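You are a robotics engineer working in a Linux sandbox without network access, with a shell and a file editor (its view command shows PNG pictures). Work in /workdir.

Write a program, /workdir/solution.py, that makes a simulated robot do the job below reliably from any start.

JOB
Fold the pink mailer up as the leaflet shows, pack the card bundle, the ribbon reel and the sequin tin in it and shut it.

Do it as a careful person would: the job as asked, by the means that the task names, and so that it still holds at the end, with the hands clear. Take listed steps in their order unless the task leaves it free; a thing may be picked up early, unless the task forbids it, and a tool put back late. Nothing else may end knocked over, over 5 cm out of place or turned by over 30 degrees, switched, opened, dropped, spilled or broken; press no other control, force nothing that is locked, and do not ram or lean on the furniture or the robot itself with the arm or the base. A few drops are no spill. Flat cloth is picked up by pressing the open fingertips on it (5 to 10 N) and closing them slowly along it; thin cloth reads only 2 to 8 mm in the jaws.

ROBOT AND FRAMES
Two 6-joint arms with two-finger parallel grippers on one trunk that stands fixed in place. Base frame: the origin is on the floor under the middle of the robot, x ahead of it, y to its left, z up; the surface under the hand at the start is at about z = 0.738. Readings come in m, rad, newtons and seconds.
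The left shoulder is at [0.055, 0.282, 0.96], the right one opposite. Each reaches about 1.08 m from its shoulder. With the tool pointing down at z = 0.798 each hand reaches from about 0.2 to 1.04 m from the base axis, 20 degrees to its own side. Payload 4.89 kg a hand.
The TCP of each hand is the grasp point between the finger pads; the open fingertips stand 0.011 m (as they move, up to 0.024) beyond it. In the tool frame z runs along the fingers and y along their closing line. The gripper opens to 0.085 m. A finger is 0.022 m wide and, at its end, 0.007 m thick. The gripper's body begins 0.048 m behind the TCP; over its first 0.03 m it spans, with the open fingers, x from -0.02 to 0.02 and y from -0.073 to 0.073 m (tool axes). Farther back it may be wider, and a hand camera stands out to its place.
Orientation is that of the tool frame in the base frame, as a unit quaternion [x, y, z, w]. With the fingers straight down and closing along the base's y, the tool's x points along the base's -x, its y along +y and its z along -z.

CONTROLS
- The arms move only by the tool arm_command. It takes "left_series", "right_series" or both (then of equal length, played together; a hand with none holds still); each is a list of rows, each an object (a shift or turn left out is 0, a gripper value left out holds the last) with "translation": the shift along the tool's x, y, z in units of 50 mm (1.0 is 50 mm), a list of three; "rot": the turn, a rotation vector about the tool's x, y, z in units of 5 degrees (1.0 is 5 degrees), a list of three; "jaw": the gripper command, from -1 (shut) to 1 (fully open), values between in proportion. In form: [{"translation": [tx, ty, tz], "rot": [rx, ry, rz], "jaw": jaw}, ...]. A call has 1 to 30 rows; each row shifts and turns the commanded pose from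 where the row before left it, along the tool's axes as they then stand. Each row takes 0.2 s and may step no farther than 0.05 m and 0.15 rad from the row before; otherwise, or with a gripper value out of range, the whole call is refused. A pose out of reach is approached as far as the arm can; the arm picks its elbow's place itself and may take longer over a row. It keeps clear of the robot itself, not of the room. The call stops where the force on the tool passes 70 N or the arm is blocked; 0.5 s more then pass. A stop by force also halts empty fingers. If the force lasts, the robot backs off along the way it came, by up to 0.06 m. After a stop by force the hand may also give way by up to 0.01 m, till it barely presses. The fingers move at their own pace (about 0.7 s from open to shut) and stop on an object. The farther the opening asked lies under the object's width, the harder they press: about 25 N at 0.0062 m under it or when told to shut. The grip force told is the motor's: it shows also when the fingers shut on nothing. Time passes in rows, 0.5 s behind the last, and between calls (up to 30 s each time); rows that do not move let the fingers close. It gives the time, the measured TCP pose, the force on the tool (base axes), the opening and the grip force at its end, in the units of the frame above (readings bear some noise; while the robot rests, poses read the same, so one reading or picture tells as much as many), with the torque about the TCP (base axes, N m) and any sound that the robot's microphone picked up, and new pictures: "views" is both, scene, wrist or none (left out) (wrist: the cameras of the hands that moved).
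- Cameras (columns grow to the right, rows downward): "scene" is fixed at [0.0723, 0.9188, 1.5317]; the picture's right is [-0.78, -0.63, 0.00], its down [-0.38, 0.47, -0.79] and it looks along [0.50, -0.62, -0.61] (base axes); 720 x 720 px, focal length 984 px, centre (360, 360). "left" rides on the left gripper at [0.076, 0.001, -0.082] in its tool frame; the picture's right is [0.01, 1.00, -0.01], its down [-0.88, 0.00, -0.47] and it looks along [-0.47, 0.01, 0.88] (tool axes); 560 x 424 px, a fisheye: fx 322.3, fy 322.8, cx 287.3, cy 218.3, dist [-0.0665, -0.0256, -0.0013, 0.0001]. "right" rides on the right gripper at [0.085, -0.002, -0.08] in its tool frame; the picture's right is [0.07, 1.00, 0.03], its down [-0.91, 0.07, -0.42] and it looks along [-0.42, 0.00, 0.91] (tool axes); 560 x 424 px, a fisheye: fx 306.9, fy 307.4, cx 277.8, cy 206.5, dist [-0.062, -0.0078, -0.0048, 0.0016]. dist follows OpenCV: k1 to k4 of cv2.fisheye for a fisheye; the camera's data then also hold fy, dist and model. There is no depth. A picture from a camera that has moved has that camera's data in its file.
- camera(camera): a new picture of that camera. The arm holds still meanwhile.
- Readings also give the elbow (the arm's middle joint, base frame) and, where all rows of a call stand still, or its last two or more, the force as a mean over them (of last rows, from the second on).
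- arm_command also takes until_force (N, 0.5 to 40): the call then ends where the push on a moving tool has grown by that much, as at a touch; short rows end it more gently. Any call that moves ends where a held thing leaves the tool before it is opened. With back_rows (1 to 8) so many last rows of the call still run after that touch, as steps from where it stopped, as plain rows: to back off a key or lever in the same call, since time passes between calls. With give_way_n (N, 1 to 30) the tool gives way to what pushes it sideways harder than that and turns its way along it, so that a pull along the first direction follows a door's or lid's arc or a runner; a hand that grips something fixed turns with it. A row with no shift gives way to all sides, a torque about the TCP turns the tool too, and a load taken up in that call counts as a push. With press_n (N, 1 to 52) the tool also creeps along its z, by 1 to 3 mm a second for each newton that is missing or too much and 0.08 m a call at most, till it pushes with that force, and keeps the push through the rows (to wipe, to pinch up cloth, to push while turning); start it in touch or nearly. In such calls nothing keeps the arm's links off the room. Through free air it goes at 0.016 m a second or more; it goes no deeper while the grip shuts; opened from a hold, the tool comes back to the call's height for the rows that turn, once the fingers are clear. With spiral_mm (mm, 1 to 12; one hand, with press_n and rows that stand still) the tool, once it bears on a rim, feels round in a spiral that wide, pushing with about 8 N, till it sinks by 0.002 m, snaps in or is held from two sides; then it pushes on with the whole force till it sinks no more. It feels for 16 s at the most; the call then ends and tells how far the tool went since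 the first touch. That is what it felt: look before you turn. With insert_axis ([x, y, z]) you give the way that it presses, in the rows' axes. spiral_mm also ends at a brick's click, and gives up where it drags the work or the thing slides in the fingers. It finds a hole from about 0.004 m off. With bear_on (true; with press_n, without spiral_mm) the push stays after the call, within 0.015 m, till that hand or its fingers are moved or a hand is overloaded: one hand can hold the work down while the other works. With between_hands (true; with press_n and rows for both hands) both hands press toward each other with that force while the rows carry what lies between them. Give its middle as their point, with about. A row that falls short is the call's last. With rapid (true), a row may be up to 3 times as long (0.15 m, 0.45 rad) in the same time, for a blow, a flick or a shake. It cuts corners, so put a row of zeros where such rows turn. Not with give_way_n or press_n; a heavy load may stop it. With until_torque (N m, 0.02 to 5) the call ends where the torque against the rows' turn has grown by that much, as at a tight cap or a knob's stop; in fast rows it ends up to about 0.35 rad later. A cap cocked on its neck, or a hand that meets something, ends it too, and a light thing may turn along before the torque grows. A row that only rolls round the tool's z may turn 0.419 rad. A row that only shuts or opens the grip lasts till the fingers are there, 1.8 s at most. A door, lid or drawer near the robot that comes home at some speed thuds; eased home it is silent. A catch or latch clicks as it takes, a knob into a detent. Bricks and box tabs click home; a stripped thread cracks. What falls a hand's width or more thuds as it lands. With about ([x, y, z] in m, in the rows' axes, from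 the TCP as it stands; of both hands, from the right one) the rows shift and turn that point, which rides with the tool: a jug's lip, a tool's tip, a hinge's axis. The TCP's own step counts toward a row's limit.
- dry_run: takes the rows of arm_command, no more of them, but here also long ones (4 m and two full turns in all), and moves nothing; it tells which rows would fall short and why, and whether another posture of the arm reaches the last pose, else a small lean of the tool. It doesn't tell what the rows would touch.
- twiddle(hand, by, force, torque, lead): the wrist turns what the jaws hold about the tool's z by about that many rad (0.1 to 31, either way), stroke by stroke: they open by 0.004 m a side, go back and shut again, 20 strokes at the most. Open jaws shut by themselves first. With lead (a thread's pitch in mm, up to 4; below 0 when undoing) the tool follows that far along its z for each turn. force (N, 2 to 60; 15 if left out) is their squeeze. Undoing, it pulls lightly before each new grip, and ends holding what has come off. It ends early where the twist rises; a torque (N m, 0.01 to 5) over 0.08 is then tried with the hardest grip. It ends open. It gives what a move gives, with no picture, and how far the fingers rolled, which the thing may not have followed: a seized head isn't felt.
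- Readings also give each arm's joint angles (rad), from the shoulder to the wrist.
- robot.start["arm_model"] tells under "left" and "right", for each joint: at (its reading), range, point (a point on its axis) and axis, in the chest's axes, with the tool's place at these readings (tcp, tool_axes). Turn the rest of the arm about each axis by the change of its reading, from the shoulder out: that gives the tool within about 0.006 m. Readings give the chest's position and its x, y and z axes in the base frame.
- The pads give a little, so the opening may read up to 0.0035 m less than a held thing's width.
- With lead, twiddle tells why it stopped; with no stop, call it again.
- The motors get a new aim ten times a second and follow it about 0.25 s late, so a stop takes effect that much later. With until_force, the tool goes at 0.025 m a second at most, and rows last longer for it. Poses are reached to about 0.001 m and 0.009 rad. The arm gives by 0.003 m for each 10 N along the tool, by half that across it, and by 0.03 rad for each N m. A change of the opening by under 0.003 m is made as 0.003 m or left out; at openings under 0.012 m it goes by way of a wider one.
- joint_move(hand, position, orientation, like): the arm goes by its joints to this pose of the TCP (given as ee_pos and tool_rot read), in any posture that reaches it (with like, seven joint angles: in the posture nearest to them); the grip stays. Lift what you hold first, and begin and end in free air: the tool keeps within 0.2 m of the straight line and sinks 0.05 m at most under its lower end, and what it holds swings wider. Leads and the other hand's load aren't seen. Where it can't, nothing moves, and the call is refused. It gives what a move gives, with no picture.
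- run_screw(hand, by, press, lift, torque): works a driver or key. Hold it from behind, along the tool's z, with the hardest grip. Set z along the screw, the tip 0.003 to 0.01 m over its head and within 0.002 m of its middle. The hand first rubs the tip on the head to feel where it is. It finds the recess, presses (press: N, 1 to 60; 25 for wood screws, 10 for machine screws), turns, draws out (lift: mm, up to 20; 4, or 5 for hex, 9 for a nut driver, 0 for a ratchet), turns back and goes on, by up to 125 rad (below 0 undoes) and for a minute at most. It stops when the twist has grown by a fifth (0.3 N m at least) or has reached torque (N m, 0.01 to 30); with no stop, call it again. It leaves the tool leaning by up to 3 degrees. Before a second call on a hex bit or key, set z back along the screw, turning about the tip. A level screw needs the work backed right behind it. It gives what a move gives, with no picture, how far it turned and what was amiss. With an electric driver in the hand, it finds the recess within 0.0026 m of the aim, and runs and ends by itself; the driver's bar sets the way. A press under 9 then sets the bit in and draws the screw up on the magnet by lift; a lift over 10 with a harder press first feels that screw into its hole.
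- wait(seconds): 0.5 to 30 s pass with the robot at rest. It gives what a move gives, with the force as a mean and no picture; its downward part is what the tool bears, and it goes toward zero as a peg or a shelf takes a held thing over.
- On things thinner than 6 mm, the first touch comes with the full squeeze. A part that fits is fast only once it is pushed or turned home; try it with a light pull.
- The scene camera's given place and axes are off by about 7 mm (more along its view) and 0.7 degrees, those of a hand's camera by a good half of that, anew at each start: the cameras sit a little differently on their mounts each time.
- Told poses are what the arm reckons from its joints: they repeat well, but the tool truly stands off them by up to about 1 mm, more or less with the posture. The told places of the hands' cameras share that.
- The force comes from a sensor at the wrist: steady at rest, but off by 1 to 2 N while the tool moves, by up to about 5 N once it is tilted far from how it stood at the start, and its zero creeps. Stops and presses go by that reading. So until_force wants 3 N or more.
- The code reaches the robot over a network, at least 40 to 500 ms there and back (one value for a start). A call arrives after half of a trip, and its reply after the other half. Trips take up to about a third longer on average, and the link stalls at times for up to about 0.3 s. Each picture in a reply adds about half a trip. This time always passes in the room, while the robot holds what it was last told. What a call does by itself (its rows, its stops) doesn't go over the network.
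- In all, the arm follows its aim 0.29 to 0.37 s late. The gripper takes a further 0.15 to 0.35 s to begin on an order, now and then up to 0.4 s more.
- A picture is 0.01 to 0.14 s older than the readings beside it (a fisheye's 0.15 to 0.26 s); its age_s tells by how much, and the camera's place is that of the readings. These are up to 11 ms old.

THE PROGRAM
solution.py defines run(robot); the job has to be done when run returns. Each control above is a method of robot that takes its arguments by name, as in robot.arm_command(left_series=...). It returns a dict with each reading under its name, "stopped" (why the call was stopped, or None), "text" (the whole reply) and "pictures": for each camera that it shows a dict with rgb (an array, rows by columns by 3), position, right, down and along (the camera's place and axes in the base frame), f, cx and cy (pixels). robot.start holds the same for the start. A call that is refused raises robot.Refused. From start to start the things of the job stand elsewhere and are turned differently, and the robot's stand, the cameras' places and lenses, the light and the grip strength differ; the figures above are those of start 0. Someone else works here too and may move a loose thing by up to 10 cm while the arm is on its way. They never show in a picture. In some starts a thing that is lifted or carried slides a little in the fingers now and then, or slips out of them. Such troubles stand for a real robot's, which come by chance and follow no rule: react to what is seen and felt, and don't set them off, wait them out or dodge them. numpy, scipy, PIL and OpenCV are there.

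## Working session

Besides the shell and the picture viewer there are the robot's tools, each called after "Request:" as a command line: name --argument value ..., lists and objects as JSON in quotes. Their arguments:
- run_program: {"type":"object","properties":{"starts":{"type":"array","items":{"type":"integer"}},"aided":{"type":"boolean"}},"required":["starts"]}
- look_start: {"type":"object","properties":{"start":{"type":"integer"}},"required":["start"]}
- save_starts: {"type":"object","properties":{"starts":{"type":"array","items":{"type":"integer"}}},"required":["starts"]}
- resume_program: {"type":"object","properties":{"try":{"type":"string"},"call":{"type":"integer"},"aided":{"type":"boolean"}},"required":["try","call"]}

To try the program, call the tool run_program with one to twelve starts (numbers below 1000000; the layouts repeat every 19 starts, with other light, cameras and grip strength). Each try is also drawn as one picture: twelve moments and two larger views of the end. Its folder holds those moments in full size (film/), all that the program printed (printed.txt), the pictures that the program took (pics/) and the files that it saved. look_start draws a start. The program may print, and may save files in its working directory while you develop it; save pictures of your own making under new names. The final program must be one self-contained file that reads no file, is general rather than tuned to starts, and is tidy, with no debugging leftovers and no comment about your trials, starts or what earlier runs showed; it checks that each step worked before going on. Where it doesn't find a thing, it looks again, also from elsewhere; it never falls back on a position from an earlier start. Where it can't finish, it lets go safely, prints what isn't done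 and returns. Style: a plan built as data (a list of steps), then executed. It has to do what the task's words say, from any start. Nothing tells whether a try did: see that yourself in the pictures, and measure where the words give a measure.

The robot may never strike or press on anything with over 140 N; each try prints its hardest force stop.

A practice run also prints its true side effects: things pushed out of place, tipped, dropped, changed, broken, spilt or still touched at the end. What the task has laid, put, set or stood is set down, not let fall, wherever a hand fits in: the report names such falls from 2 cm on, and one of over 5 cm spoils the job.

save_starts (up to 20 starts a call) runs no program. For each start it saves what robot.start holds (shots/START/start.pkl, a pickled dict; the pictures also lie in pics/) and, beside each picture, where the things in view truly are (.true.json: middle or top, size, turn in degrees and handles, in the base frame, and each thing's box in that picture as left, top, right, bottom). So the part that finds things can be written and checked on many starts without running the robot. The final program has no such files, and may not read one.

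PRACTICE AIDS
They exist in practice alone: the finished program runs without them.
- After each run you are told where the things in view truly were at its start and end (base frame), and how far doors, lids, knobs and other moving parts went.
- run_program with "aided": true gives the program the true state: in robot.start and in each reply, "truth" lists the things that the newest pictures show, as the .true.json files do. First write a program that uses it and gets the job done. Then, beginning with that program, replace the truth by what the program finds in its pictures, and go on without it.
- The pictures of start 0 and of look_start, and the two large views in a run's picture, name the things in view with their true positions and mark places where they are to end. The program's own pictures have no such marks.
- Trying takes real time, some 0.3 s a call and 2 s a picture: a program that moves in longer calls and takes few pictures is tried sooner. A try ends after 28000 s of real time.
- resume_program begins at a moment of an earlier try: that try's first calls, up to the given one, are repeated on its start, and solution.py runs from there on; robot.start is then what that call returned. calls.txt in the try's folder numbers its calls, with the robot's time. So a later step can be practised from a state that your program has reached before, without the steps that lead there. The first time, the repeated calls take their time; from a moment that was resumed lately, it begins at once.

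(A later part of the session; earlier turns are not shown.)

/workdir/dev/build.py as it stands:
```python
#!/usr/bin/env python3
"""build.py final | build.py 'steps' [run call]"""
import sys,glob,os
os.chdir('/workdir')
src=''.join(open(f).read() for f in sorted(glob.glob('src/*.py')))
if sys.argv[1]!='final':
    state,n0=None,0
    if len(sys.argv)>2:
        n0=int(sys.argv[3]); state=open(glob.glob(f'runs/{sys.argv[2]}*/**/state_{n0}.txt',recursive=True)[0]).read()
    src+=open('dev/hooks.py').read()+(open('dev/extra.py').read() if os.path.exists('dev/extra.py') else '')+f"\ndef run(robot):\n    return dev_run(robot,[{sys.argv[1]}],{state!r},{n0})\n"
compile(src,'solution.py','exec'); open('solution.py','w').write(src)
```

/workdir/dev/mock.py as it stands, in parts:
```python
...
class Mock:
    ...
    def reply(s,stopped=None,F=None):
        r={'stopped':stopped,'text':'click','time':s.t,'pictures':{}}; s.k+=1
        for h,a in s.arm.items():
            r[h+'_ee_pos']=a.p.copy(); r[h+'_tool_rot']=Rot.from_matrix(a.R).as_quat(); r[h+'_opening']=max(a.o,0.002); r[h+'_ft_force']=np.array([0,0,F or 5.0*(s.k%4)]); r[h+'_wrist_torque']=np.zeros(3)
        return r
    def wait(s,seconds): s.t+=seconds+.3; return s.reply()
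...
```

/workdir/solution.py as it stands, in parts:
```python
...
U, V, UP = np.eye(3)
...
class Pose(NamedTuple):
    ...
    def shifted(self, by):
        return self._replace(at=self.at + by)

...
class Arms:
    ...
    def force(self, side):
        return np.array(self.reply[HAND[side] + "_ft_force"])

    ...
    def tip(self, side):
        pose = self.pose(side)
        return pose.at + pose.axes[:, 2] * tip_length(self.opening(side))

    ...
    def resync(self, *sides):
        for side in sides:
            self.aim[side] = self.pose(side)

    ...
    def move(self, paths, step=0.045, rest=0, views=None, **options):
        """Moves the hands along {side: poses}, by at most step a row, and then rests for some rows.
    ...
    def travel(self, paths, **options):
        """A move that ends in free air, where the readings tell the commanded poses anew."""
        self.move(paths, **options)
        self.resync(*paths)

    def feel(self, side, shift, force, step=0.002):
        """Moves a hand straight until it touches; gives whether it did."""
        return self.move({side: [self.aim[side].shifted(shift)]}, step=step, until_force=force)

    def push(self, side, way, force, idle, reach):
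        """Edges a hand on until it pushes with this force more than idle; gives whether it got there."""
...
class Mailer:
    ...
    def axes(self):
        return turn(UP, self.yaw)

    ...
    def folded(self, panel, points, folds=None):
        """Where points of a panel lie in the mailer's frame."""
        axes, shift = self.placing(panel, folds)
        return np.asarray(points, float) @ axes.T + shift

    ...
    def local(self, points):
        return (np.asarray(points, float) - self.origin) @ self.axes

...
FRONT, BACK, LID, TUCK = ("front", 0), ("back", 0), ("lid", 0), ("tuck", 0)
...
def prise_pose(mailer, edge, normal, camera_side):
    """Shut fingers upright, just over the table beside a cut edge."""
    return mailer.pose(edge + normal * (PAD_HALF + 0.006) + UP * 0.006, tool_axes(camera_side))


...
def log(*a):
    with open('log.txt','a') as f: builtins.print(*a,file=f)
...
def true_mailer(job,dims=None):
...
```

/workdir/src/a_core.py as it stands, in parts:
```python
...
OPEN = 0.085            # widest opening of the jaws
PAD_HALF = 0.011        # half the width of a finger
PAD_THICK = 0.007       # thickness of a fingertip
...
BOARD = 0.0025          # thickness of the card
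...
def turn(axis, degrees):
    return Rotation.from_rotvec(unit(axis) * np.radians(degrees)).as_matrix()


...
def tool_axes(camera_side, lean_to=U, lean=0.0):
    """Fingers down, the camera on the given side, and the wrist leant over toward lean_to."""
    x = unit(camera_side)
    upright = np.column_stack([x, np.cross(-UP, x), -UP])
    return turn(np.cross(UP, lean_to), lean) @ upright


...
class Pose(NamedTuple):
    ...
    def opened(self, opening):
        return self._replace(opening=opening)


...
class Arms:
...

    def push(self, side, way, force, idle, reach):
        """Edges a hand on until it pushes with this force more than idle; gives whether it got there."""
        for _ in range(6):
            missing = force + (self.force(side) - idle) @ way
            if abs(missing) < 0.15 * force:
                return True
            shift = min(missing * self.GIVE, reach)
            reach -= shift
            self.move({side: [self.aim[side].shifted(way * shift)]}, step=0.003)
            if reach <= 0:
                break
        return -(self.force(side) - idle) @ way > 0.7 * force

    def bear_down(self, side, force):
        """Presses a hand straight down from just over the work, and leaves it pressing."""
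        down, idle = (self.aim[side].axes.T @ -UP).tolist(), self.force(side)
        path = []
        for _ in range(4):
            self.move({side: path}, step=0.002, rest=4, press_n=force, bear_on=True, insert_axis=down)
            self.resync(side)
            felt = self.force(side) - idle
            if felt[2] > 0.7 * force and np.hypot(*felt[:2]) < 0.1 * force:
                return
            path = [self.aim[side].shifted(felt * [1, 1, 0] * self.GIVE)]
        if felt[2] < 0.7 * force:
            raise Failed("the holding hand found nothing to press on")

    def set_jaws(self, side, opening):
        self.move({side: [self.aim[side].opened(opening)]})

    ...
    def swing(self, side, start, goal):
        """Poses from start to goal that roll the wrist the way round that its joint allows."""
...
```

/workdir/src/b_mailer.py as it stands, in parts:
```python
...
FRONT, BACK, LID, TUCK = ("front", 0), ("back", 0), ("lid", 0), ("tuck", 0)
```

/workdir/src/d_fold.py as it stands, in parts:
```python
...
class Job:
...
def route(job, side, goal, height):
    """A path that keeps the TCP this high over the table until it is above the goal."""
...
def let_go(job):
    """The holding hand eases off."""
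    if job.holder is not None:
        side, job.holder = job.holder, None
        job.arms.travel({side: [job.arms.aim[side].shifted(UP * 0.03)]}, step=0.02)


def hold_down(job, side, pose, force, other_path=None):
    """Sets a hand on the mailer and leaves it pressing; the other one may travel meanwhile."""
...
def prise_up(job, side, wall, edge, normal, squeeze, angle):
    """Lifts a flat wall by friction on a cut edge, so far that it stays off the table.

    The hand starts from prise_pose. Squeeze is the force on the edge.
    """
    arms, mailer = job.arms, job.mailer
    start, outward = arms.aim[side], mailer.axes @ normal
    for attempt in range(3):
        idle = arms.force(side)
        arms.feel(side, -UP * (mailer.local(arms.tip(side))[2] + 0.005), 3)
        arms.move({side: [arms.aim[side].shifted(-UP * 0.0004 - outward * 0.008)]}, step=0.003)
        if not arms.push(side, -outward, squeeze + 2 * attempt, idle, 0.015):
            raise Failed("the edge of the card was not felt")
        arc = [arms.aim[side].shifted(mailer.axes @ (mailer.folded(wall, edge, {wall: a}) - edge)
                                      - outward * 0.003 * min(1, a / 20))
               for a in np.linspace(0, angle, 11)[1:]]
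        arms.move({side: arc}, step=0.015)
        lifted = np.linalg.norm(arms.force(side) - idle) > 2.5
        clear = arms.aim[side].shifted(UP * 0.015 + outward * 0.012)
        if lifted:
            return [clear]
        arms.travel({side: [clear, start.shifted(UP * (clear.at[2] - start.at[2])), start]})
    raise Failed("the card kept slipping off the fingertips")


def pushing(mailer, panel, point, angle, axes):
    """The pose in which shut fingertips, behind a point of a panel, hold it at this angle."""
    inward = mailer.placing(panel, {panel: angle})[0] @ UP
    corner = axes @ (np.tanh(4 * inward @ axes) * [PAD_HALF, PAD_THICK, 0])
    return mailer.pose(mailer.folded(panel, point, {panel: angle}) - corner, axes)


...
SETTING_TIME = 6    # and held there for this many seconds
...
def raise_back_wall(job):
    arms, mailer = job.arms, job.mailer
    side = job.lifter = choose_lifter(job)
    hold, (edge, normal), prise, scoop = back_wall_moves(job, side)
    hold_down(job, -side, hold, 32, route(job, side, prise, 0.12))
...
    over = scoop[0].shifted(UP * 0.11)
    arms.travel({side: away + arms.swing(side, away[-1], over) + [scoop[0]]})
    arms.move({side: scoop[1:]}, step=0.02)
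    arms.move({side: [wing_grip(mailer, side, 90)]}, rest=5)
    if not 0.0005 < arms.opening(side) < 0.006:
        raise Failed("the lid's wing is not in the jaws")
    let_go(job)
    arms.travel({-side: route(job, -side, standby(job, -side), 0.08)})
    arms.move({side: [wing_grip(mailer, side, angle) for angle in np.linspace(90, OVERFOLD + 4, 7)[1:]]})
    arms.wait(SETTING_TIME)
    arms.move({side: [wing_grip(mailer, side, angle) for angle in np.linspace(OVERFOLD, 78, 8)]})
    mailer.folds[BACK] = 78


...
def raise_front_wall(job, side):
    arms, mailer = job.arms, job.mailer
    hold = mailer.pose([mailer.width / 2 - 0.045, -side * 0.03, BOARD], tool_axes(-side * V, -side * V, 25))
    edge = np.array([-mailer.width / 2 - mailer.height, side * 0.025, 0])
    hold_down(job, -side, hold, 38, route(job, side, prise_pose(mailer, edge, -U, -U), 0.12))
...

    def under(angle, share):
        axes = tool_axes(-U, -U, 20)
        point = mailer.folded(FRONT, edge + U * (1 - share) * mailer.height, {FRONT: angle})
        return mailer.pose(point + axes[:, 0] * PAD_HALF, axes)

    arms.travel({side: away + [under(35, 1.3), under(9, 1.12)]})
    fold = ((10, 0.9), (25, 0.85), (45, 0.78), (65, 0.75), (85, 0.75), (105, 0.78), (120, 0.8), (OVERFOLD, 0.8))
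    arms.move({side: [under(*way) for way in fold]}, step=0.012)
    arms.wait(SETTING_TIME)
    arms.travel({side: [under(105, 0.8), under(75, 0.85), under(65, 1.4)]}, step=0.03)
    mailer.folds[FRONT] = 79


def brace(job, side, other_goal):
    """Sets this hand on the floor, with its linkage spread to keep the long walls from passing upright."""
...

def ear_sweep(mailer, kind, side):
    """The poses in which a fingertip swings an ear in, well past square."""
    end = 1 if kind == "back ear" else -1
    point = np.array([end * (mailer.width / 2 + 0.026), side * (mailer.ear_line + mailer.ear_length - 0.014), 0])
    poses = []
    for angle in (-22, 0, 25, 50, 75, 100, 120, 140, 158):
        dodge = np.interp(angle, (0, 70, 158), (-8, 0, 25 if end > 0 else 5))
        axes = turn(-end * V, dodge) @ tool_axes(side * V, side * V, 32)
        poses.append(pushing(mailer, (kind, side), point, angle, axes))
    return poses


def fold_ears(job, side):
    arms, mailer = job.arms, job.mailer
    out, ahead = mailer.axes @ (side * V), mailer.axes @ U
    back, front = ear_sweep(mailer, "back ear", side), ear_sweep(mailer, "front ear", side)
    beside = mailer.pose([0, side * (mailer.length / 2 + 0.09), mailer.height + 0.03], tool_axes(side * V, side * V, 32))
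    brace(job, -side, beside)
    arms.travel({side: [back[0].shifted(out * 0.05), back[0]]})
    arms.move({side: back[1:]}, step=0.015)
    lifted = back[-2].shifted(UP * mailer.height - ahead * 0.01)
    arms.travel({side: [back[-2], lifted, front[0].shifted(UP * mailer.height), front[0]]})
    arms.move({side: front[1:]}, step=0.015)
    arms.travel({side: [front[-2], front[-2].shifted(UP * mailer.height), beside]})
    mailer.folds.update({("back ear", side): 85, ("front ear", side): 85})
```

```bash
cd /workdir && cat > dev/extra.py <<'E'

def xp(job):
    arms, mailer = job.arms, job.mailer; side=1
    arms.resync(1,-1); arms.robot.verbose=False
    edge = np.array([-mailer.width / 2 - mailer.height, side * 0.025, 0])
    for F,step,ex,pr in ((13,.006,.003,0),(13,.002,.003,0),(13,.006,0,0),(13,.002,.006,0),(13,.003,0,1),(13,.006,0,1),(16,.003,0,1),(11,.003,0,1)):
        true_mailer(job); outward=mailer.axes@-U
        start=prise_pose(mailer, edge, -U, -U)
        arms.travel({1:[start]})
        idle = arms.force(side)
        arms.feel(side, -UP * (mailer.local(arms.tip(side))[2] + 0.005), 3)
        z0=mailer.local(arms.tip(1))[2]; h0=arms.tip(-1); hf=mailer.axes.T@arms.force(-1)
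        arms.move({side: [arms.aim[side].shifted(UP * 0.0004 - outward * (0.003 if pr else 0.008))]}, step=0.003)
        opt=dict(press_n=F,insert_axis=(arms.aim[1].axes.T@-outward).tolist()) if pr else {}
        if not pr: arms.push(side, -outward, F, idle, 0.015)
        f0=mailer.axes.T@(arms.force(1)-idle)
        p0=arms.aim[1]
        arms.move({1:[p0]*(10*pr)+[p0.shifted(mailer.axes @ (mailer.folded(FRONT, edge, {FRONT: a}) - edge)-outward*ex*a/15) for a in (5,10,15)]},step=step,rest=3,**opt)
        a=arms.robot.T['front wall']['now']
        log(F,step,ex,pr,'z0',round(z0*1000,1),'f0',np.round(f0,1),'ang',a,'slip',round((mailer.local(arms.tip(1))[2]-z0-mailer.height*np.sin(np.radians(a)))*1000,1),np.round(mailer.axes.T@(arms.force(1)-idle),1),np.round(mailer.local(arms.robot.T['']['centre'])*1000,1),'holder',np.round(hf),np.round(mailer.axes.T@arms.force(-1)),np.round((arms.tip(-1)-h0)*1000,1))
        arms.resync(1)
        arms.move({1:[arms.aim[1].shifted(outward*0.015)]})
E
dev/build.py '(xp,)' 014 20; sed -i 's/,20)$/,23)/' solution.py
```

```text
(no output)
```

Request:
resume_program --try "014_start0" --call 23 --aided true

```text
start 0: the program ran to its end; ended at 144 s after 46 calls; force stops 0; side effects: hm mailer is still touched; picture: runs/017_start0/film.png
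truly, at the start (base frame, m): pink mailer middle [0.604, 0.19, 0.739], turned -88.0 degrees; card bundle middle [0.778, -0.031, 0.751], turned 53.0 degrees; pink mailer inside top [0.609, 0.19, 0.741], turned -88.0 degrees; ribbon reel middle [0.815, -0.127, 0.751], turned 34.0 degrees; sequin tin middle [0.805, -0.198, 0.752], turned -122.0 degrees; pink mailer left front ear middle [0.506, 0.313, 0.739], turned to -0.0 degrees (shut 90.0, open 0.0); pink mailer left outer wall middle [0.599, 0.323, 0.739], turned to 0.0 degrees (shut 90.0, open 0.0); pink mailer front wall middle [0.509, 0.186, 0.739], turned to 0.0 degrees (shut 90.0, open 0.0); pink mailer left wall top middle [0.598, 0.358, 0.739], turned to 0.0 degrees (shut 90.0, open 0.0); pink mailer left inner wall middle [0.597, 0.392, 0.739], turned to 0.0 degrees (shut 90.0, open 0.0); pink mailer left back ear middle [0.694, 0.32, 0.739], turned to 0.0 degrees (shut 90.0, open 0.0); pink mailer back wall middle [0.7, 0.193, 0.739], turned to -0.0 degrees (shut 90.0, open 0.0); pink mailer right front ear middle [0.514, 0.06, 0.739], turned to -0.0 degrees (shut 90.0, open 0.0); pink mailer right outer wall middle [0.609, 0.056, 0.739], turned to 0.0 degrees (shut 90.0, open 0.0); mug middle [0.685, -0.416, 0.789], turned -142.0 degrees; pink mailer left lid wing middle [0.789, 0.31, 0.739], turned to 0.0 degrees (shut 90.0, open 0.0)
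truly, at the end (base frame, m): pink mailer middle [0.61, 0.186, 0.739], turned -92.0 degrees; pink mailer inside top [0.614, 0.186, 0.741], turned -92.0 degrees; ribbon reel middle [0.815, -0.127, 0.751], turned 34.0 degrees; pink mailer front wall middle [0.515, 0.189, 0.739], turned to 0.0 degrees (shut 90.0, open 0.0); pink mailer back wall middle [0.683, 0.183, 0.769], turned to 73.9 degrees (shut 90.0, open 0.0); pink mailer right outer wall middle [0.605, 0.053, 0.739], turned to 0.1 degrees (shut 90.0, open 0.0); pink mailer right back ear middle [0.678, 0.056, 0.768], turned to -0.2 degrees (shut 90.0, open 0.0); pink mailer left front ear middle [0.52, 0.316, 0.74], turned to 1.0 degrees (shut 90.0, open 0.0); pink mailer right wall top middle [0.604, 0.018, 0.739], turned to -0.0 degrees (shut 90.0, open 0.0); pink mailer lid middle [0.705, 0.182, 0.86], turned to 3.7 degrees (shut 90.0, open 0.0); pink mailer right front ear middle [0.511, 0.063, 0.739], turned to 0.0 degrees (shut 90.0, open 0.0); pink mailer right lid wing middle [0.7, 0.069, 0.86], turned to -0.0 degrees (shut 90.0, open 0.0); pink mailer left outer wall middle [0.615, 0.319, 0.739], turned to 0.2 degrees (shut 90.0, open 0.0); pink mailer right inner wall middle [0.602, -0.016, 0.739], turned to -0.0 degrees (shut 90.0, open 0.0); pink mailer left wall top middle [0.616, 0.354, 0.739], turned to 0.0 degrees (shut 90.0, open 0.0); pink mailer left back ear middle [0.687, 0.31, 0.768], turned to -0.2 degrees (shut 90.0, open 0.0)
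truly, parts that move: pink mailer left front ear turns from 90 (shut) to 0 (open) degrees: -0 at the start, -0 to 1.2 on the way, 1 at the end; pink mailer left outer wall turns from 90 (shut) to 0 (open) degrees: 0 at the start, 0 to 0.7 on the way, 0.2 at the end; pink mailer front wall turns from 90 (shut) to 0 (open) degrees: 0 at the start, 0 to 13.8 on the way, 0 at the end; pink mailer left wall top turns from 90 (shut) to 0 (open) degrees: 0 at the start, 0 to 0 on the way, 0 at the end; pink mailer left inner wall turns from 90 (shut) to 0 (open) degrees: 0 at the start, 0 to 0 on the way, 0 at the end; pink mailer left back ear turns from 90 (shut) to 0 (open) degrees: 0 at the start, -0.2 to 0 on the way, -0.2 at the end; pink mailer back wall turns from 90 (shut) to 0 (open) degrees: -0 at the start, -0 to 75.2 on the way, 73.9 at the end; pink mailer right front ear turns from 90 (shut) to 0 (open) degrees: -0 at the start, -0 to -0 on the way, 0 at the end
```

```bash
cd /workdir && dev/l
```

```text
/workdir/runs/017_start0
== xp () t=66 real=0 call=23 B=75 lid=3 Lfe=1 |box(0,0,1) y-0 t0
13 0.006 0.003 0 z0 -0.4 f0 [-13.    0.4   2.2] ang 0.0 slip 15.9 [-0.6  0.3 -0.9] [ 2.  -1.   1.3] holder [ 1.  1. 38.] [ 2. -1. 37.] [ 0.7 -1.2 -0.2]
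13 0.002 0.003 0 z0 -0.5 f0 [-13.2   0.4   2. ] ang 13.1 slip 0.4 [-13.9   2.2  -1.9] [ 2.  -0.   1.3] holder [ 2. -1. 37.] [ 4. -2. 36.] [ 1.1 -0.6  0.1]
13 0.006 0 0 z0 2.5 f0 [ 0.5  0.4 -0.9] ang 0.0 slip 16.6 [ 0.3  0.3 -1.1] [0.  0.  1.3] holder [ 3. -2. 37.] [ 4. -2. 37.] [-0.1  0.   0. ]
13 0.002 0.006 0 z0 -0.2 f0 [-13.6   0.8   1.2] ang 0.0 slip 16.3 [-0.7 -0.  -0.8] [3.  0.  1.3] holder [ 3. -2. 37.] [ 5. -4. 37.] [ 0.8 -1.4 -0.1]
13 0.003 0 1 z0 -0.4 f0 [ 0.6  0.7 -1.1] ang 13.6 slip 0.2 [-12.6   3.2  -2.3] [0.  0.  1.3] holder [ 5. -5. 37.] [ 6. -4. 36.] [0.1 0.1 0. ]
13 0.006 0 1 z0 -0.0 f0 [-8.6 -0.1  0.9] ang 13.8 slip 0.1 [-10.8   0.5  -2.2] [0.  0.  1.3] holder [ 5. -4. 37.] [ 6. -4. 37.] [0.  0.1 0. ]
16 0.003 0 1 z0 -0.1 f0 [-4.2 -1.  -0.2] ang 13.3 slip 0.2 [-15.8   3.   -1.8] [1.  0.  1.3] holder [ 5. -4. 37.] [ 6. -3. 36.] [0.4 0.1 0. ]
11 0.003 0 1 z0 2.6 f0 [-0.9  0.4 -0.7] ang 0.0 slip 16.6 [-0.3 -0.3 -0.7] [0.  0.  1.3] holder [ 6. -3. 36.] [ 6. -3. 36.] [-0.1 -0.  -0. ]
== end t=144 real=116 call=69 B=74 lid=4 |box(0,0,1) y0 t0
```

```bash
cd /workdir && rm dev/extra.py
python3 - <<'E'
p='src/a_core.py'; s=open(p).read()
a=s.index('    def push(self'); b=s.index('    def bear_down')
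s=s[:a]+'''    def press(self, side, way, force, path, step, **options):
        """Plays a path while the hand keeps up a push in the given direction."""
        self.move({side: path}, step=step, press_n=force, insert_axis=(self.aim[side].axes.T @ way).tolist(), **options)

'''+s[b:]
s=s.replace('''        down, idle = (self.aim[side].axes.T @ -UP).tolist(), self.force(side)
        path = []
''','''        idle, path = self.force(side), []
''').replace("self.move({side: path}, step=0.002, rest=4, press_n=force, bear_on=True, insert_axis=down)","self.press(side, -UP, force, path, 0.002, rest=4, bear_on=True)")
open(p,'w').write(s)
p='src/d_fold.py'; s=open(p).read()
a=s.index('        arms.move({side: [arms.aim[side].shifted(-UP * 0.0004'); b=s.index('        lifted = np.linalg')
s=s[:a]+'''        foot = arms.aim[side].shifted(UP * 0.0004 - outward * 0.003)
        arms.press(side, -outward, squeeze + attempt, [foot], 0.003, rest=9)
        arc = [foot.shifted(mailer.axes @ (mailer.folded(wall, edge, {wall: a}) - edge)) for a in np.linspace(0, angle, 10)]
        arms.press(side, -outward, squeeze + attempt, arc, np.linalg.norm(arc[1].at - foot.at) * 0.51)
'''+s[b:]
s=s.replace('''        clear = arms.aim[side].shifted(UP * 0.015 + outward * 0.012)
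        if lifted:
            return [clear]
        arms.travel({side: [clear, start.shifted(UP * (clear.at[2] - start.at[2])), start]})''','''        arms.travel({side: [arms.aim[side].shifted(UP * 0.015 + outward * 0.012)]})
        if lifted:
            return
        arms.travel({side: [start.shifted(UP * (arms.aim[side].at[2] - start.at[2])), start]})''')
s=s.replace("away = prise_up(job, side, BACK, edge, normal, 11, 55)","prise_up(job, side, BACK, edge, normal, 9, 45)").replace("away + arms.swing(side, away[-1], over)","arms.swing(side, arms.aim[side], over)")
s=s.replace("away = prise_up(job, side, FRONT, edge, -U, 13, 55)","prise_up(job, side, FRONT, edge, -U, 12, 48)").replace("away + [under(35","[under(35")
s=s.replace("[mailer.width / 2 - 0.045, -side * 0.03, BOARD], tool_axes(-side * V, -side * V, 25)","[mailer.width / 2 - 0.04, side * 0.012, BOARD + 0.006], tool_axes(-side * V, -side * V, 35)").replace("side * 0.025, 0])","side * 0.023, 0])")
open(p,'w').write(s)
E
dev/build.py '(true_mailer,),(raise_back_wall,),(release_wing,),(raise_front_wall,1),(true_mailer,),(fold_ears,1),(snap,),(fold_ears,-1)'; dev/mock.py 0
dev/build.py '(true_mailer,),(raise_front_wall,1),(true_mailer,),(fold_ears,1),(snap,),(fold_ears,-1)' 012 20
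```

```text
[0.0] lifter 1 t=109 gap=20@raise_front_wa:14 
```

Request:
resume_program --try "012_start0" --call 20 --aided true

```text
start 0: the program ran to its end; ended at 161 s after 39 calls; force stops 0; side effects: hm mailer is still touched; picture: runs/018_start0/film.png
truly, at the start (base frame, m): pink mailer middle [0.604, 0.19, 0.739], turned -88.0 degrees; card bundle middle [0.778, -0.031, 0.751], turned 53.0 degrees; pink mailer inside top [0.609, 0.19, 0.741], turned -88.0 degrees; ribbon reel middle [0.815, -0.127, 0.751], turned 34.0 degrees; sequin tin middle [0.805, -0.198, 0.752], turned -122.0 degrees; pink mailer left front ear middle [0.506, 0.313, 0.739], turned to -0.0 degrees (shut 90.0, open 0.0); pink mailer left outer wall middle [0.599, 0.323, 0.739], turned to 0.0 degrees (shut 90.0, open 0.0); pink mailer front wall middle [0.509, 0.186, 0.739], turned to 0.0 degrees (shut 90.0, open 0.0); pink mailer left wall top middle [0.598, 0.358, 0.739], turned to 0.0 degrees (shut 90.0, open 0.0); pink mailer left inner wall middle [0.597, 0.392, 0.739], turned to 0.0 degrees (shut 90.0, open 0.0); pink mailer left back ear middle [0.694, 0.32, 0.739], turned to 0.0 degrees (shut 90.0, open 0.0); pink mailer back wall middle [0.7, 0.193, 0.739], turned to -0.0 degrees (shut 90.0, open 0.0); pink mailer right front ear middle [0.514, 0.06, 0.739], turned to -0.0 degrees (shut 90.0, open 0.0); pink mailer right outer wall middle [0.609, 0.056, 0.739], turned to 0.0 degrees (shut 90.0, open 0.0); mug middle [0.685, -0.416, 0.789], turned -142.0 degrees; pink mailer left lid wing middle [0.789, 0.31, 0.739], turned to 0.0 degrees (shut 90.0, open 0.0)
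truly, at the end (base frame, m): pink mailer middle [0.604, 0.188, 0.739], turned -87.0 degrees; card bundle middle [0.778, -0.031, 0.751], turned 53.0 degrees; pink mailer inside top [0.609, 0.188, 0.741], turned -87.0 degrees; ribbon reel middle [0.815, -0.127, 0.751], turned 34.0 degrees; pink mailer front wall middle [0.529, 0.184, 0.768], turned to 68.5 degrees (shut 90.0, open 0.0); pink mailer back wall middle [0.681, 0.192, 0.768], turned to 66.4 degrees (shut 90.0, open 0.0); pink mailer left front ear middle [0.549, 0.289, 0.777], turned to 78.0 degrees (shut 90.0, open 0.0); pink mailer left back ear middle [0.649, 0.293, 0.778], turned to 81.1 degrees (shut 90.0, open 0.0); pink mailer left outer wall middle [0.597, 0.321, 0.739], turned to 0.3 degrees (shut 90.0, open 0.0); pink mailer right inner wall middle [0.616, -0.014, 0.739], turned to -0.0 degrees (shut 90.0, open 0.0); pink mailer right wall top middle [0.614, 0.02, 0.739], turned to -0.0 degrees (shut 90.0, open 0.0); pink mailer right front ear middle [0.561, 0.082, 0.777], turned to 80.8 degrees (shut 90.0, open 0.0); pink mailer right outer wall middle [0.612, 0.055, 0.739], turned to 0.0 degrees (shut 90.0, open 0.0); pink mailer left wall top middle [0.595, 0.356, 0.739], turned to 0.0 degrees (shut 90.0, open 0.0); pink mailer right back ear middle [0.661, 0.086, 0.778], turned to 78.0 degrees (shut 90.0, open 0.0); pink mailer right lid wing middle [0.71, 0.083, 0.859], turned to 31.0 degrees (shut 90.0, open 0.0)
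truly, parts that move: pink mailer left front ear turns from 90 (shut) to 0 (open) degrees: -0 at the start, -0 to 153 on the way, 78 at the end; pink mailer left outer wall turns from 90 (shut) to 0 (open) degrees: 0 at the start, 0 to 0.7 on the way, 0.3 at the end; pink mailer front wall turns from 90 (shut) to 0 (open) degrees: 0 at the start, 0 to 132.2 on the way, 68.5 at the end; pink mailer left wall top turns from 90 (shut) to 0 (open) degrees: 0 at the start, 0 to 0 on the way, 0 at the end; pink mailer left inner wall turns from 90 (shut) to 0 (open) degrees: 0 at the start, 0 to 0 on the way, -0 at the end; pink mailer left back ear turns from 90 (shut) to 0 (open) degrees: 0 at the start, -0.2 to 152.1 on the way, 81.1 at the end; pink mailer back wall turns from 90 (shut) to 0 (open) degrees: -0 at the start, -0 to 72.2 on the way, 66.4 at the end; pink mailer right front ear turns from 90 (shut) to 0 (open) degrees: -0 at the start, -0 to 158.2 on the way, 80.8 at the end
```

```bash
cd /workdir && dev/l
```

```text
/workdir/runs/018_start0
== true_mailer () t=59 real=0 call=20 B=75 lid=3 Lfe=1 |box(-2,-3,1) y-1 t0
== raise_front_wall (1,) t=59 real=0 call=20 B=75 lid=3 Lfe=1 |box(0,0,1) y-0 t0
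21 hold_down:5 l e(1,-1,2); r e(0,-2,-1); B=72
22 hold_down:6 r F(-8,-6,35) e(-0,0,-5); 
23 hold_down:6 r F(2,1,38) e(3,2,-0); 
24 prise_up:9 l e(-0,0,5); [r F(3,1,38)]  touch
25 prise_up:11 l F(-13,-0,2) e(2,-0,-0); 
26 prise_up:13 l e(37,0,-1); 
27 prise_up:15 l e(37,-0,-0); 
28 prise_up:18 l; 
29 prise_up:9 l e(0,1,5);  touch
30 prise_up:11 l F(-14,-0,2) e(2,-1,-0); 
31 prise_up:13 l e(35,-1,-0); 
32 prise_up:15 l e(36,-1,-1); 
33 prise_up:18 l; 
34 prise_up:9 l e(-0,0,5);  touch
35 prise_up:11 l F(-17,0,3) e(2,-0,-1); 
36 prise_up:13 l F(-4,-2,-1) e(4,-0,-1); F=50
37 prise_up:15 l e(5,-1,-1); F=21
38 raise_front_:12 l; 
39 raise_front_:14 l F(-4,-1,0); F=132
40 raise_front_:15 l F(-3,-1,0); r F(2,1,38); 
41 raise_front_:16 l; F=77
== true_mailer () t=115 real=79 call=41 F=77 B=71 lid=4 |box(0,0,1) y-0 t0
== fold_ears (1,) t=115 real=79 call=41 F=77 B=71 lid=4 |box(0,0,1) y-0 t0
42 brace:4 l; 
43 fold_ears:6 l F(2,5,-1); 
44 fold_ears:7 l; B=68 Lbe=152
45 fold_ears:9 l; Lbe=81
46 fold_ears:10 l F(3,1,1); F=71 Lfe=153
47 fold_ears:11 l; Lfe=78
== snap () t=134 real=106 call=47 F=70 B=67 lid=4 Lfe=78 Lbe=81 |box(0,0,1) y-0 t0
48 snap:1  taken
== fold_ears (-1,) t=134 real=107 call=48 F=70 B=67 lid=4 Lfe=78 Lbe=81 |box(0,0,1) y-0 t0
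49 let_go:4 r e(-3,-1,-21); |box(-1,-2,1) y-0 t0
50 brace:9 l o72.4; r; 
51 hold_down:5 l o72.4; r; 
52 hold_down:6 l F(-3,-3,26) e(-0,-0,-7) o75.5; 
53 hold_down:6 l F(-3,0,30) o77.2; 
54 hold_down:6 l F(-0,0,28) o76.8; 
55 fold_ears:6 [l F(-1,-0,29)] r F(1,-6,2); Rbe=2
56 fold_ears:7 [l F(0,4,29) d(1,1,-0)] r e(-0,0,-2); Rbe=148 Rw=31 |box(2,1,1) y2 t0
57 fold_ears:9 r e(-0,0,-2); Rbe=78
58 fold_ears:10 r; Rfe=158
59 fold_ears:11 [l F(0,1,30)] r; F=68 Rfe=81
== end t=161 real=139 call=59 F=68 B=66 lid=3 Lfe=78 Lbe=81 Rfe=81 Rbe=78 Rw=31 |box(2,1,1) y2 t0
```

```bash
cd /workdir && python3 - <<'E'
p='src/d_fold.py'; s=open(p).read()
s=s.replace("prise_up(job, side, FRONT, edge, -U, 12, 48)","prise_up(job, side, FRONT, edge, -U, 16, 48)").replace("hold_down(job, -side, hold, 38,","hold_down(job, -side, hold, 46,")
s=s.replace('''    arms.move({side: back[1:]}, step=0.015)
''','''    arms.move({side: back[1:]}, step=0.015)
    arms.wait(SETTING_TIME / 2)
''').replace('''    arms.move({side: front[1:]}, step=0.015)
''','''    arms.move({side: front[1:]}, step=0.015)
    arms.wait(SETTING_TIME / 2)
''')
s+='''

def side_sweep(mailer, side, angles):
    """The poses in which shut fingertips push a side wall up through these angles."""
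    point = side * (mailer.roll_line - 0.012) * V
    return [pushing(mailer, ("outer", side), point, angle, tool_axes(-U, side * V, 45)) for angle in angles]


def raise_side_wall(job, side):
    arms, mailer = job.arms, job.mailer
    wall, out = ("outer", side), side * V
    edge = out * mailer.side_end
    brace(job, -side, prise_pose(mailer, edge, out, out))
    prise_up(job, side, wall, edge, out, 7, 45)

    def under(angle, inset):
        axes = tool_axes(out, out, 25)
        return mailer.pose(mailer.folded(wall, edge - out * inset, {wall: angle}) + axes[:, 0] * PAD_HALF, axes)

    arms.travel({side: [under(35, -0.03), under(15, -0.025), under(5, -0.015)]})
    arms.move({side: [under(*way) for way in ((6, 0.015), (20, 0.03), (40, 0.045), (60, 0.065), (80, 0.08), (98, 0.08))]},
              step=0.015)
    arms.wait(SETTING_TIME / 2)
    arms.travel({side: [under(70, 0.07), under(45, 0.03), under(40, -0.03)]}, step=0.03)
    mailer.folds[wall] = 55


def square_walls(job, side, other_path):
    """Open fingertips on both ears of this side draw the long walls upright and hold the box down."""
    arms, mailer = job.arms, job.mailer
    let_go(job)
    axes = tool_axes(side * V, side * V, 0)
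    pose = mailer.pose([0, side * mailer.ear_line, mailer.height + 0.014], axes, OPEN)
    arms.travel({side: route(job, side, pose, mailer.height + 0.05), -side: other_path})
    arms.press(side, -UP, 10, [], 0.002, rest=6)
    for opening in (0.07, 0.055, 0.04, 0.028):
        arms.press(side, -UP, 10, [arms.aim[side].opened(opening)], 0.002, rest=4)
    arms.press(side, -UP, 20, [], 0.002, rest=4, bear_on=True)
    arms.resync(side)
    job.holder = side


def rolling(mailer, side, angle, reach):
    """The pose in which the inner finger holds the inner wall rolled over by this angle."""
    point = side * (mailer.roll_line + 0.0066 + reach) * V
    touch = mailer.folded(("inner", side), point, {("outer", side): 90, ("rim", side): angle / 2, ("inner", side): angle / 2})
    pad = side * touch[1] + PAD_THICK * np.interp(angle, (75, 105), (1, 0))
    opening = mailer.length / 2 + 0.004 - pad if angle > 90 else reach + 0.012
    return mailer.pose([0, side * (pad + opening / 2), touch[2]], tool_axes(-U), opening)


def roll_side_wall(job, side):
    arms, mailer = job.arms, job.mailer
    wall, reach = ("outer", side), mailer.height - 0.016
    point = side * (mailer.roll_line + 0.0066 + reach) * V
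    lift = [pushing(mailer, wall, point, angle, tool_axes(-U, side * V, (90 - angle) / 2)) for angle in (32, 50, 70, 85)]
    approach = route(job, side, lift[0], mailer.height + 0.1)
    if ("inner", -side) in mailer.folds:
        let_go(job)
        hold_down(job, -side, mailer.pose([0, -side * mailer.ear_line, mailer.height + 0.002], tool_axes(-side * V), 0.05), 20, approach)
    else:
        square_walls(job, -side, approach)
    arms.move({side: lift[1:]}, step=0.015)
    for angles in ((0,), (20, 40), (60, 80), (100, 115), (130, 145), (160, 172)):
        arms.move({side: [rolling(mailer, side, angle, reach) for angle in angles]}, step=0.008)
    grip = mailer.pose([0, side * mailer.ear_line, mailer.height - reach], tool_axes(-U))
    arms.move({side: [grip]}, rest=4)
    arms.set_jaws(side, 0.03)
    arms.travel({side: [arms.aim[side].shifted(UP * (reach + 0.03))]})
    mailer.folds.update({wall: 90, ("rim", side): 90, ("inner", side): 90})
'''
s=s.replace("    mailer.folds[BACK] = 78","    mailer.folds[BACK] = 72").replace("mailer.folds[FRONT] = 79","mailer.folds[FRONT] = 75")
open(p,'w').write(s)
E
dev/build.py '(true_mailer,),(raise_back_wall,),(release_wing,),(raise_front_wall,1),(fold_ears,1),(fold_ears,-1),(raise_side_wall,-1),(raise_side_wall,1),(roll_side_wall,1),(roll_side_wall,-1)'; dev/mock.py 0
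dev/build.py '(fold_ears,1),(fold_ears,-1),(true_mailer,),(raise_side_wall,-1),(snap,),(true_mailer,),(raise_side_wall,1),(true_mailer,),(roll_side_wall,1),(snap,),(true_mailer,),(roll_side_wall,-1)' 018 41
```

```text
[0.0] lifter 1 t=218 gap=20@raise_front_wa:14 FAILED Failed('the holding hand found nothing to press on')
== end t=218 real=1 call=90 |box(0,0,1) y-0 t0
```

Request:
resume_program --try "018_start0" --call 41 --aided true

```text
start 0: the program ran to its end; ended at 162 s after 17 calls; force stops 1, the hardest at 88 N; side effects: hm mailer is still touched; picture: runs/019_start0/film.png
truly, at the start (base frame, m): pink mailer middle [0.604, 0.19, 0.739], turned -88.0 degrees; card bundle middle [0.778, -0.031, 0.751], turned 53.0 degrees; pink mailer inside top [0.609, 0.19, 0.741], turned -88.0 degrees; ribbon reel middle [0.815, -0.127, 0.751], turned 34.0 degrees; sequin tin middle [0.805, -0.198, 0.752], turned -122.0 degrees; pink mailer left front ear middle [0.506, 0.313, 0.739], turned to -0.0 degrees (shut 90.0, open 0.0); pink mailer left outer wall middle [0.599, 0.323, 0.739], turned to 0.0 degrees (shut 90.0, open 0.0); pink mailer front wall middle [0.509, 0.186, 0.739], turned to 0.0 degrees (shut 90.0, open 0.0); pink mailer left wall top middle [0.598, 0.358, 0.739], turned to 0.0 degrees (shut 90.0, open 0.0); pink mailer left inner wall middle [0.597, 0.392, 0.739], turned to 0.0 degrees (shut 90.0, open 0.0); pink mailer left back ear middle [0.694, 0.32, 0.739], turned to 0.0 degrees (shut 90.0, open 0.0); pink mailer back wall middle [0.7, 0.193, 0.739], turned to -0.0 degrees (shut 90.0, open 0.0); pink mailer right front ear middle [0.514, 0.06, 0.739], turned to -0.0 degrees (shut 90.0, open 0.0); pink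 mailer right outer wall middle [0.609, 0.056, 0.739], turned to 0.0 degrees (shut 90.0, open 0.0); mug middle [0.685, -0.416, 0.789], turned -142.0 degrees; pink mailer left lid wing middle [0.789, 0.31, 0.739], turned to 0.0 degrees (shut 90.0, open 0.0)
truly, at the end (base frame, m): pink mailer middle [0.602, 0.187, 0.739], turned -88.0 degrees; card bundle middle [0.778, -0.031, 0.751], turned 53.0 degrees; pink mailer inside top [0.607, 0.187, 0.741], turned -88.0 degrees; ribbon reel middle [0.815, -0.127, 0.751], turned 34.0 degrees; pink mailer right front ear middle [0.533, 0.058, 0.767], turned to -0.6 degrees (shut 90.0, open 0.0); pink mailer back wall middle [0.678, 0.19, 0.768], turned to 68.0 degrees (shut 90.0, open 0.0); pink mailer left back ear middle [0.648, 0.288, 0.778], turned to 87.8 degrees (shut 90.0, open 0.0); pink mailer left front ear middle [0.552, 0.285, 0.777], turned to 87.7 degrees (shut 90.0, open 0.0); pink mailer front wall middle [0.528, 0.184, 0.768], turned to 71.1 degrees (shut 90.0, open 0.0); pink mailer left outer wall middle [0.597, 0.32, 0.739], turned to 0.0 degrees (shut 90.0, open 0.0); pink mailer right outer wall middle [0.607, 0.054, 0.739], turned to 0.1 degrees (shut 90.0, open 0.0); pink mailer right wall top middle [0.609, 0.019, 0.739], turned to -0.0 degrees (shut 90.0, open 0.0); pink mailer right inner wall middle [0.61, -0.015, 0.739], turned to -0.0 degrees (shut 90.0, open 0.0); pink mailer left wall top middle [0.596, 0.355, 0.739], turned to 0.0 degrees (shut 90.0, open 0.0); pink mailer right back ear middle [0.655, 0.09, 0.778], turned to 89.1 degrees (shut 90.0, open 0.0); pink mailer lid middle [0.709, 0.191, 0.857], turned to 4.3 degrees (shut 90.0, open 0.0)
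truly, parts that move: pink mailer left front ear turns from 90 (shut) to 0 (open) degrees: -0 at the start, -0 to 153.7 on the way, 87.7 at the end; pink mailer left outer wall turns from 90 (shut) to 0 (open) degrees: 0 at the start, 0 to 0.7 on the way, 0 at the end; pink mailer front wall turns from 90 (shut) to 0 (open) degrees: 0 at the start, 0 to 132.2 on the way, 71.1 at the end; pink mailer left wall top turns from 90 (shut) to 0 (open) degrees: 0 at the start, 0 to 0 on the way, 0 at the end; pink mailer left inner wall turns from 90 (shut) to 0 (open) degrees: 0 at the start, 0 to 0 on the way, -0 at the end; pink mailer left back ear turns from 90 (shut) to 0 (open) degrees: 0 at the start, -0.2 to 151.9 on the way, 87.8 at the end; pink mailer back wall turns from 90 (shut) to 0 (open) degrees: -0 at the start, -0 to 72.2 on the way, 68 at the end; pink mailer right front ear turns from 90 (shut) to 0 (open) degrees: -0 at the start, -1.8 to -0 on the way, -0.6 at the end
```

```bash
cd /workdir && dev/l
```

```text
/workdir/runs/019_start0
== fold_ears (1,) t=115 real=0 call=41 F=77 B=71 lid=4 |box(0,0,1) y-0 t0
42 brace:4 l F(2,-0,-0); [r F(2,1,39)] 
43 fold_ears:6 l F(2,4,1); 
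44 fold_ears:7 l; B=67 Lbe=152
45 fold_ears:8 l; r F(2,1,38); 
46 fold_ears:10 l; Lbe=88
47 fold_ears:11 l F(3,1,1); F=71 Lfe=154
48 fold_ears:12 l F(3,0,1); r F(2,1,38); 
49 fold_ears:13 l F(2,-1,1); Lfe=88
== fold_ears (-1,) t=140 real=37 call=49 F=71 B=67 lid=4 Lfe=88 Lbe=88 |box(-0,-1,1) y-0 t0
50 let_go:4 r e(-3,-1,-21); 
51 brace:9 l o72.4; r; 
52 hold_down:5 l o72.4; r; 
53 hold_down:6 l F(-2,-2,26) e(1,-1,-7) o75.5; 
54 fold_ears:6 [l F(-2,-2,30)] r F(1,-5,1); Rbe=4
55 fold_ears:7 r e(0,0,-2); B=68 Rbe=154
56 fold_ears:8 l F(-2,-1,29) o76.8; r e(1,0,-2); 
57 fold_ears:10 r F(-23,-6,50) e(-4,1,19); F=66 Rfe=-2 Rbe=89
58 fold_ears:11 [l F(-4,-1,12) d(1,1,2)] r e(-53,-64,18); F=71 stops so far: 1, the hardest at 88 N stopped in row 3 (right hand): the force on the tool passed its limit at 88 N (the readings are from after the stop); the commanded pose is now the me
FAILED Failed('stopped in row 3 (right hand): the force on the tool passed its limit at 88 N (the readings are from after the stop); the commanded pose is now the measured one')
== end t=161 real=65 call=58 F=71 B=68 lid=4 Lfe=88 Lbe=88 Rfe=-1 Rbe=89 |box(0,0,1) y1 t0
```

```bash
cd /workdir && python3 - <<'E'
p='src/d_fold.py'; s=open(p).read()
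a=s.index('def ear_sweep'); b=s.index('def side_sweep')
s=s[:a]+'''def ear_sweep(mailer, kind, side):
    """The poses in which a fingertip swings an ear in, well past square."""
    end = 1 if kind == "back ear" else -1
    point = np.array([end * (mailer.width / 2 + 0.03), side * (mailer.ear_line + mailer.ear_length - 0.014), 0])
    poses = []
    for angle in (-35, 0, 25, 50, 75, 100, 120, 140, 160):
        dodge = np.interp(angle, (0, 70, 160), (-15, 0, 25 if end > 0 else 5))
        axes = turn(-end * V, dodge) @ tool_axes(side * V, side * V, 32)
        poses.append(pushing(mailer, (kind, side), point, angle, axes))
    return poses


def fold_ears(job, side):
    arms, mailer = job.arms, job.mailer
    out, ahead = mailer.axes @ (side * V), mailer.axes @ U
    mailer.folds.update({FRONT: 72, BACK: 69})
    beside = mailer.pose([0, side * (mailer.length / 2 + 0.1), mailer.height], tool_axes(side * V, side * V, 32))
    brace(job, -side, beside)
    for kind in ("back ear", "front ear"):
        sweep = ear_sweep(mailer, kind, side)
        arms.travel({side: [sweep[0].shifted(out * 0.06), sweep[0]]})
        arms.move({side: sweep[1:]}, step=0.015)
        arms.wait(SETTING_TIME / 2)
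        lifted = sweep[-2].shifted(UP * (mailer.height - 0.01))
        arms.travel({side: [sweep[-2], lifted, beside.shifted(UP * 0.03), beside]})
        mailer.folds[kind, side] = 88


'''+s[s.index('def raise_side_wall'):]
open(p,'w').write(s)
p='dev/mock.py'; s=open(p).read()
s=s.replace("F or 5.0*(s.k%4)","F or 2.6*(s.k%3)")
open(p,'w').write(s)
E
dev/build.py '(fold_ears,-1),(true_mailer,),(raise_side_wall,-1),(snap,),(true_mailer,),(raise_side_wall,1),(true_mailer,),(roll_side_wall,1),(snap,),(true_mailer,),(roll_side_wall,-1)' 019 49
```

```text
(no output)
```

Request:
resume_program --try "019_start0" --call 49 --aided true

```text
start 0: the program ran to its end; ended at 214 s after 28 calls; force stops 0; side effects: hm mailer is still touched; picture: runs/020_start0/film.png
truly, at the start (base frame, m): pink mailer middle [0.604, 0.19, 0.739], turned -88.0 degrees; card bundle middle [0.778, -0.031, 0.751], turned 53.0 degrees; pink mailer inside top [0.609, 0.19, 0.741], turned -88.0 degrees; ribbon reel middle [0.815, -0.127, 0.751], turned 34.0 degrees; sequin tin middle [0.805, -0.198, 0.752], turned -122.0 degrees; pink mailer left front ear middle [0.506, 0.313, 0.739], turned to -0.0 degrees (shut 90.0, open 0.0); pink mailer left outer wall middle [0.599, 0.323, 0.739], turned to 0.0 degrees (shut 90.0, open 0.0); pink mailer front wall middle [0.509, 0.186, 0.739], turned to 0.0 degrees (shut 90.0, open 0.0); pink mailer left wall top middle [0.598, 0.358, 0.739], turned to 0.0 degrees (shut 90.0, open 0.0); pink mailer left inner wall middle [0.597, 0.392, 0.739], turned to 0.0 degrees (shut 90.0, open 0.0); pink mailer left back ear middle [0.694, 0.32, 0.739], turned to 0.0 degrees (shut 90.0, open 0.0); pink mailer back wall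 middle [0.7, 0.193, 0.739], turned to -0.0 degrees (shut 90.0, open 0.0); pink mailer right front ear middle [0.514, 0.06, 0.739], turned to -0.0 degrees (shut 90.0, open 0.0); pink mailer right outer wall middle [0.609, 0.056, 0.739], turned to 0.0 degrees (shut 90.0, open 0.0); mug middle [0.685, -0.416, 0.789], turned -142.0 degrees; pink mailer left lid wing middle [0.789, 0.31, 0.739], turned to 0.0 degrees (shut 90.0, open 0.0)
truly, at the end (base frame, m): pink mailer middle [0.605, 0.189, 0.739], turned -86.0 degrees; card bundle middle [0.778, -0.031, 0.751], turned 53.0 degrees; ribbon reel middle [0.815, -0.127, 0.751], turned 34.0 degrees; sequin tin middle [0.805, -0.198, 0.752], turned -122.0 degrees; pink mailer right inner wall middle [0.619, -0.013, 0.739], turned to -0.3 degrees (shut 90.0, open 0.0); pink mailer front wall middle [0.528, 0.184, 0.767], turned to 65.0 degrees (shut 90.0, open 0.0); pink mailer back wall middle [0.683, 0.194, 0.767], turned to 64.2 degrees (shut 90.0, open 0.0); pink mailer right wall top middle [0.616, 0.021, 0.739], turned to -0.3 degrees (shut 90.0, open 0.0); pink mailer left front ear middle [0.548, 0.285, 0.778], turned to 87.7 degrees (shut 90.0, open 0.0); pink mailer left back ear middle [0.65, 0.291, 0.778], turned to 87.9 degrees (shut 90.0, open 0.0); pink mailer left outer wall middle [0.597, 0.322, 0.739], turned to 0.1 degrees (shut 90.0, open 0.0); pink mailer right outer wall middle [0.614, 0.056, 0.739], turned to 0.4 degrees (shut 90.0, open 0.0); pink mailer left wall top middle [0.594, 0.356, 0.739], turned to 0.0 degrees (shut 90.0, open 0.0); pink mailer right front ear middle [0.561, 0.089, 0.778], turned to 93.3 degrees (shut 90.0, open 0.0); pink mailer right back ear middle [0.663, 0.092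, 0.778], turned to 86.2 degrees (shut 90.0, open 0.0); pink mailer lid middle [0.72, 0.196, 0.853], turned to 3.3 degrees (shut 90.0, open 0.0)
truly, parts that move: pink mailer left front ear turns from 90 (shut) to 0 (open) degrees: -0 at the start, -0 to 153.7 on the way, 87.7 at the end; pink mailer left outer wall turns from 90 (shut) to 0 (open) degrees: 0 at the start, 0 to 0.1 on the way, 0.1 at the end; pink mailer front wall turns from 90 (shut) to 0 (open) degrees: 0 at the start, 0 to 77.1 on the way, 65 at the end; pink mailer left wall top turns from 90 (shut) to 0 (open) degrees: 0 at the start, 0 to 0 on the way, 0 at the end; pink mailer left inner wall turns from 90 (shut) to 0 (open) degrees: 0 at the start, 0 to 0 on the way, -0 at the end; pink mailer left back ear turns from 90 (shut) to 0 (open) degrees: 0 at the start, -0.2 to 151.9 on the way, 87.9 at the end; pink mailer back wall turns from 90 (shut) to 0 (open) degrees: -0 at the start, -0 to 71.4 on the way, 64.2 at the end; pink mailer right front ear turns from 90 (shut) to 0 (open) degrees: -0 at the start, -0 to 162.5 on the way, 93.3 at the end
```

```bash
cd /workdir && dev/l
```

```text
/workdir/runs/020_start0
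== fold_ears (-1,) t=140 real=0 call=49 F=71 B=67 lid=4 Lfe=88 Lbe=88 |box(-0,-1,1) y-0 t0
50 let_go:4 r e(-3,-1,-21); 
51 brace:9 l o72.4; r; 
52 hold_down:5 l o72.4; r; 
53 hold_down:6 l F(-1,-1,27) e(1,-0,-7) o75.1; 
54 fold_ears:8 [l F(-2,-2,29)] r; 
55 fold_ears:9 [l F(-2,2,30) d(1,1,-1)] r; B=64 Rbe=149 Rw=30 |box(3,2,1) y3 t0
56 fold_ears:10 l F(-2,2,29) o77.2; r; 
57 fold_ears:12 r; Rbe=86
58 fold_ears:8 r; 
59 fold_ears:9 r F(1,-2,0); F=65 Rfe=162
60 fold_ears:10 l F(-2,1,29) o77.2; r F(2,-2,1); 
61 fold_ears:12 r; Rfe=93
== true_mailer () t=174 real=44 call=61 F=65 B=64 lid=3 Lfe=88 Lbe=88 Rfe=93 Rbe=86 Rw=30 |box(3,2,1) y3 t0
== raise_side_wall (-1,) t=174 real=44 call=61 F=65 B=64 lid=3 Lfe=88 Lbe=88 Rfe=93 Rbe=86 Rw=30 |box(0,0,1) y0 t0
62 brace:4 r; 
63 prise_up:9 r e(-0,1,5);  touch
64 prise_up:11 r F(-1,-8,0); 
65 prise_up:13 r e(0,19,-1); 
66 prise_up:15 r e(1,19,-0); 
67 prise_up:18 r; 
68 prise_up:9 r e(-0,-1,5);  touch
69 prise_up:11 r F(-2,-8,0) e(-0,3,-0); 
70 prise_up:13 r e(0,24,-1); 
71 prise_up:15 r e(-0,25,-1); 
72 prise_up:18 r; 
73 prise_up:9 r e(-1,-1,5);  touch
74 prise_up:11 r F(-1,-8,0) e(0,3,-0); 
75 prise_up:13 r e(1,25,-1); 
76 prise_up:15 r e(1,26,-1); 
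77 prise_up:18 r; 
FAILED Failed('the card kept slipping off the fingertips')
== end t=214 real=106 call=77 F=65 B=64 lid=3 Lfe=88 Lbe=88 Rfe=93 Rbe=86 Rw=30 |box(0,0,1) y0 t0
```

```bash
cd /workdir && cat > dev/extra.py <<'E'

def xp(job):
    arms, mailer = job.arms, job.mailer; side=-1; wall=('outer',side)
    true_mailer(job)
    arms.resync(1,-1)
    edge = side*V*mailer.side_end
    p0=arms.aim[side]
    for a in (3,6,10,14,18,22,26,30,35,40,45,50):
        arms.move({side:[p0.shifted(mailer.axes @ (mailer.folded(wall, edge, {wall: a}) - edge))]},step=0.004,rest=3)
        log(a,np.round(mailer.axes.T@arms.force(side),1))
    arms.move({side:[arms.aim[side].shifted(UP*.02+mailer.axes@V*side*.015)]},rest=3)
    log(np.round(mailer.axes.T@arms.force(side),1))
E
dev/build.py '(xp,)' 020 61; sed -i 's/,61)$/,64)/' solution.py
```

```text
(no output)
```

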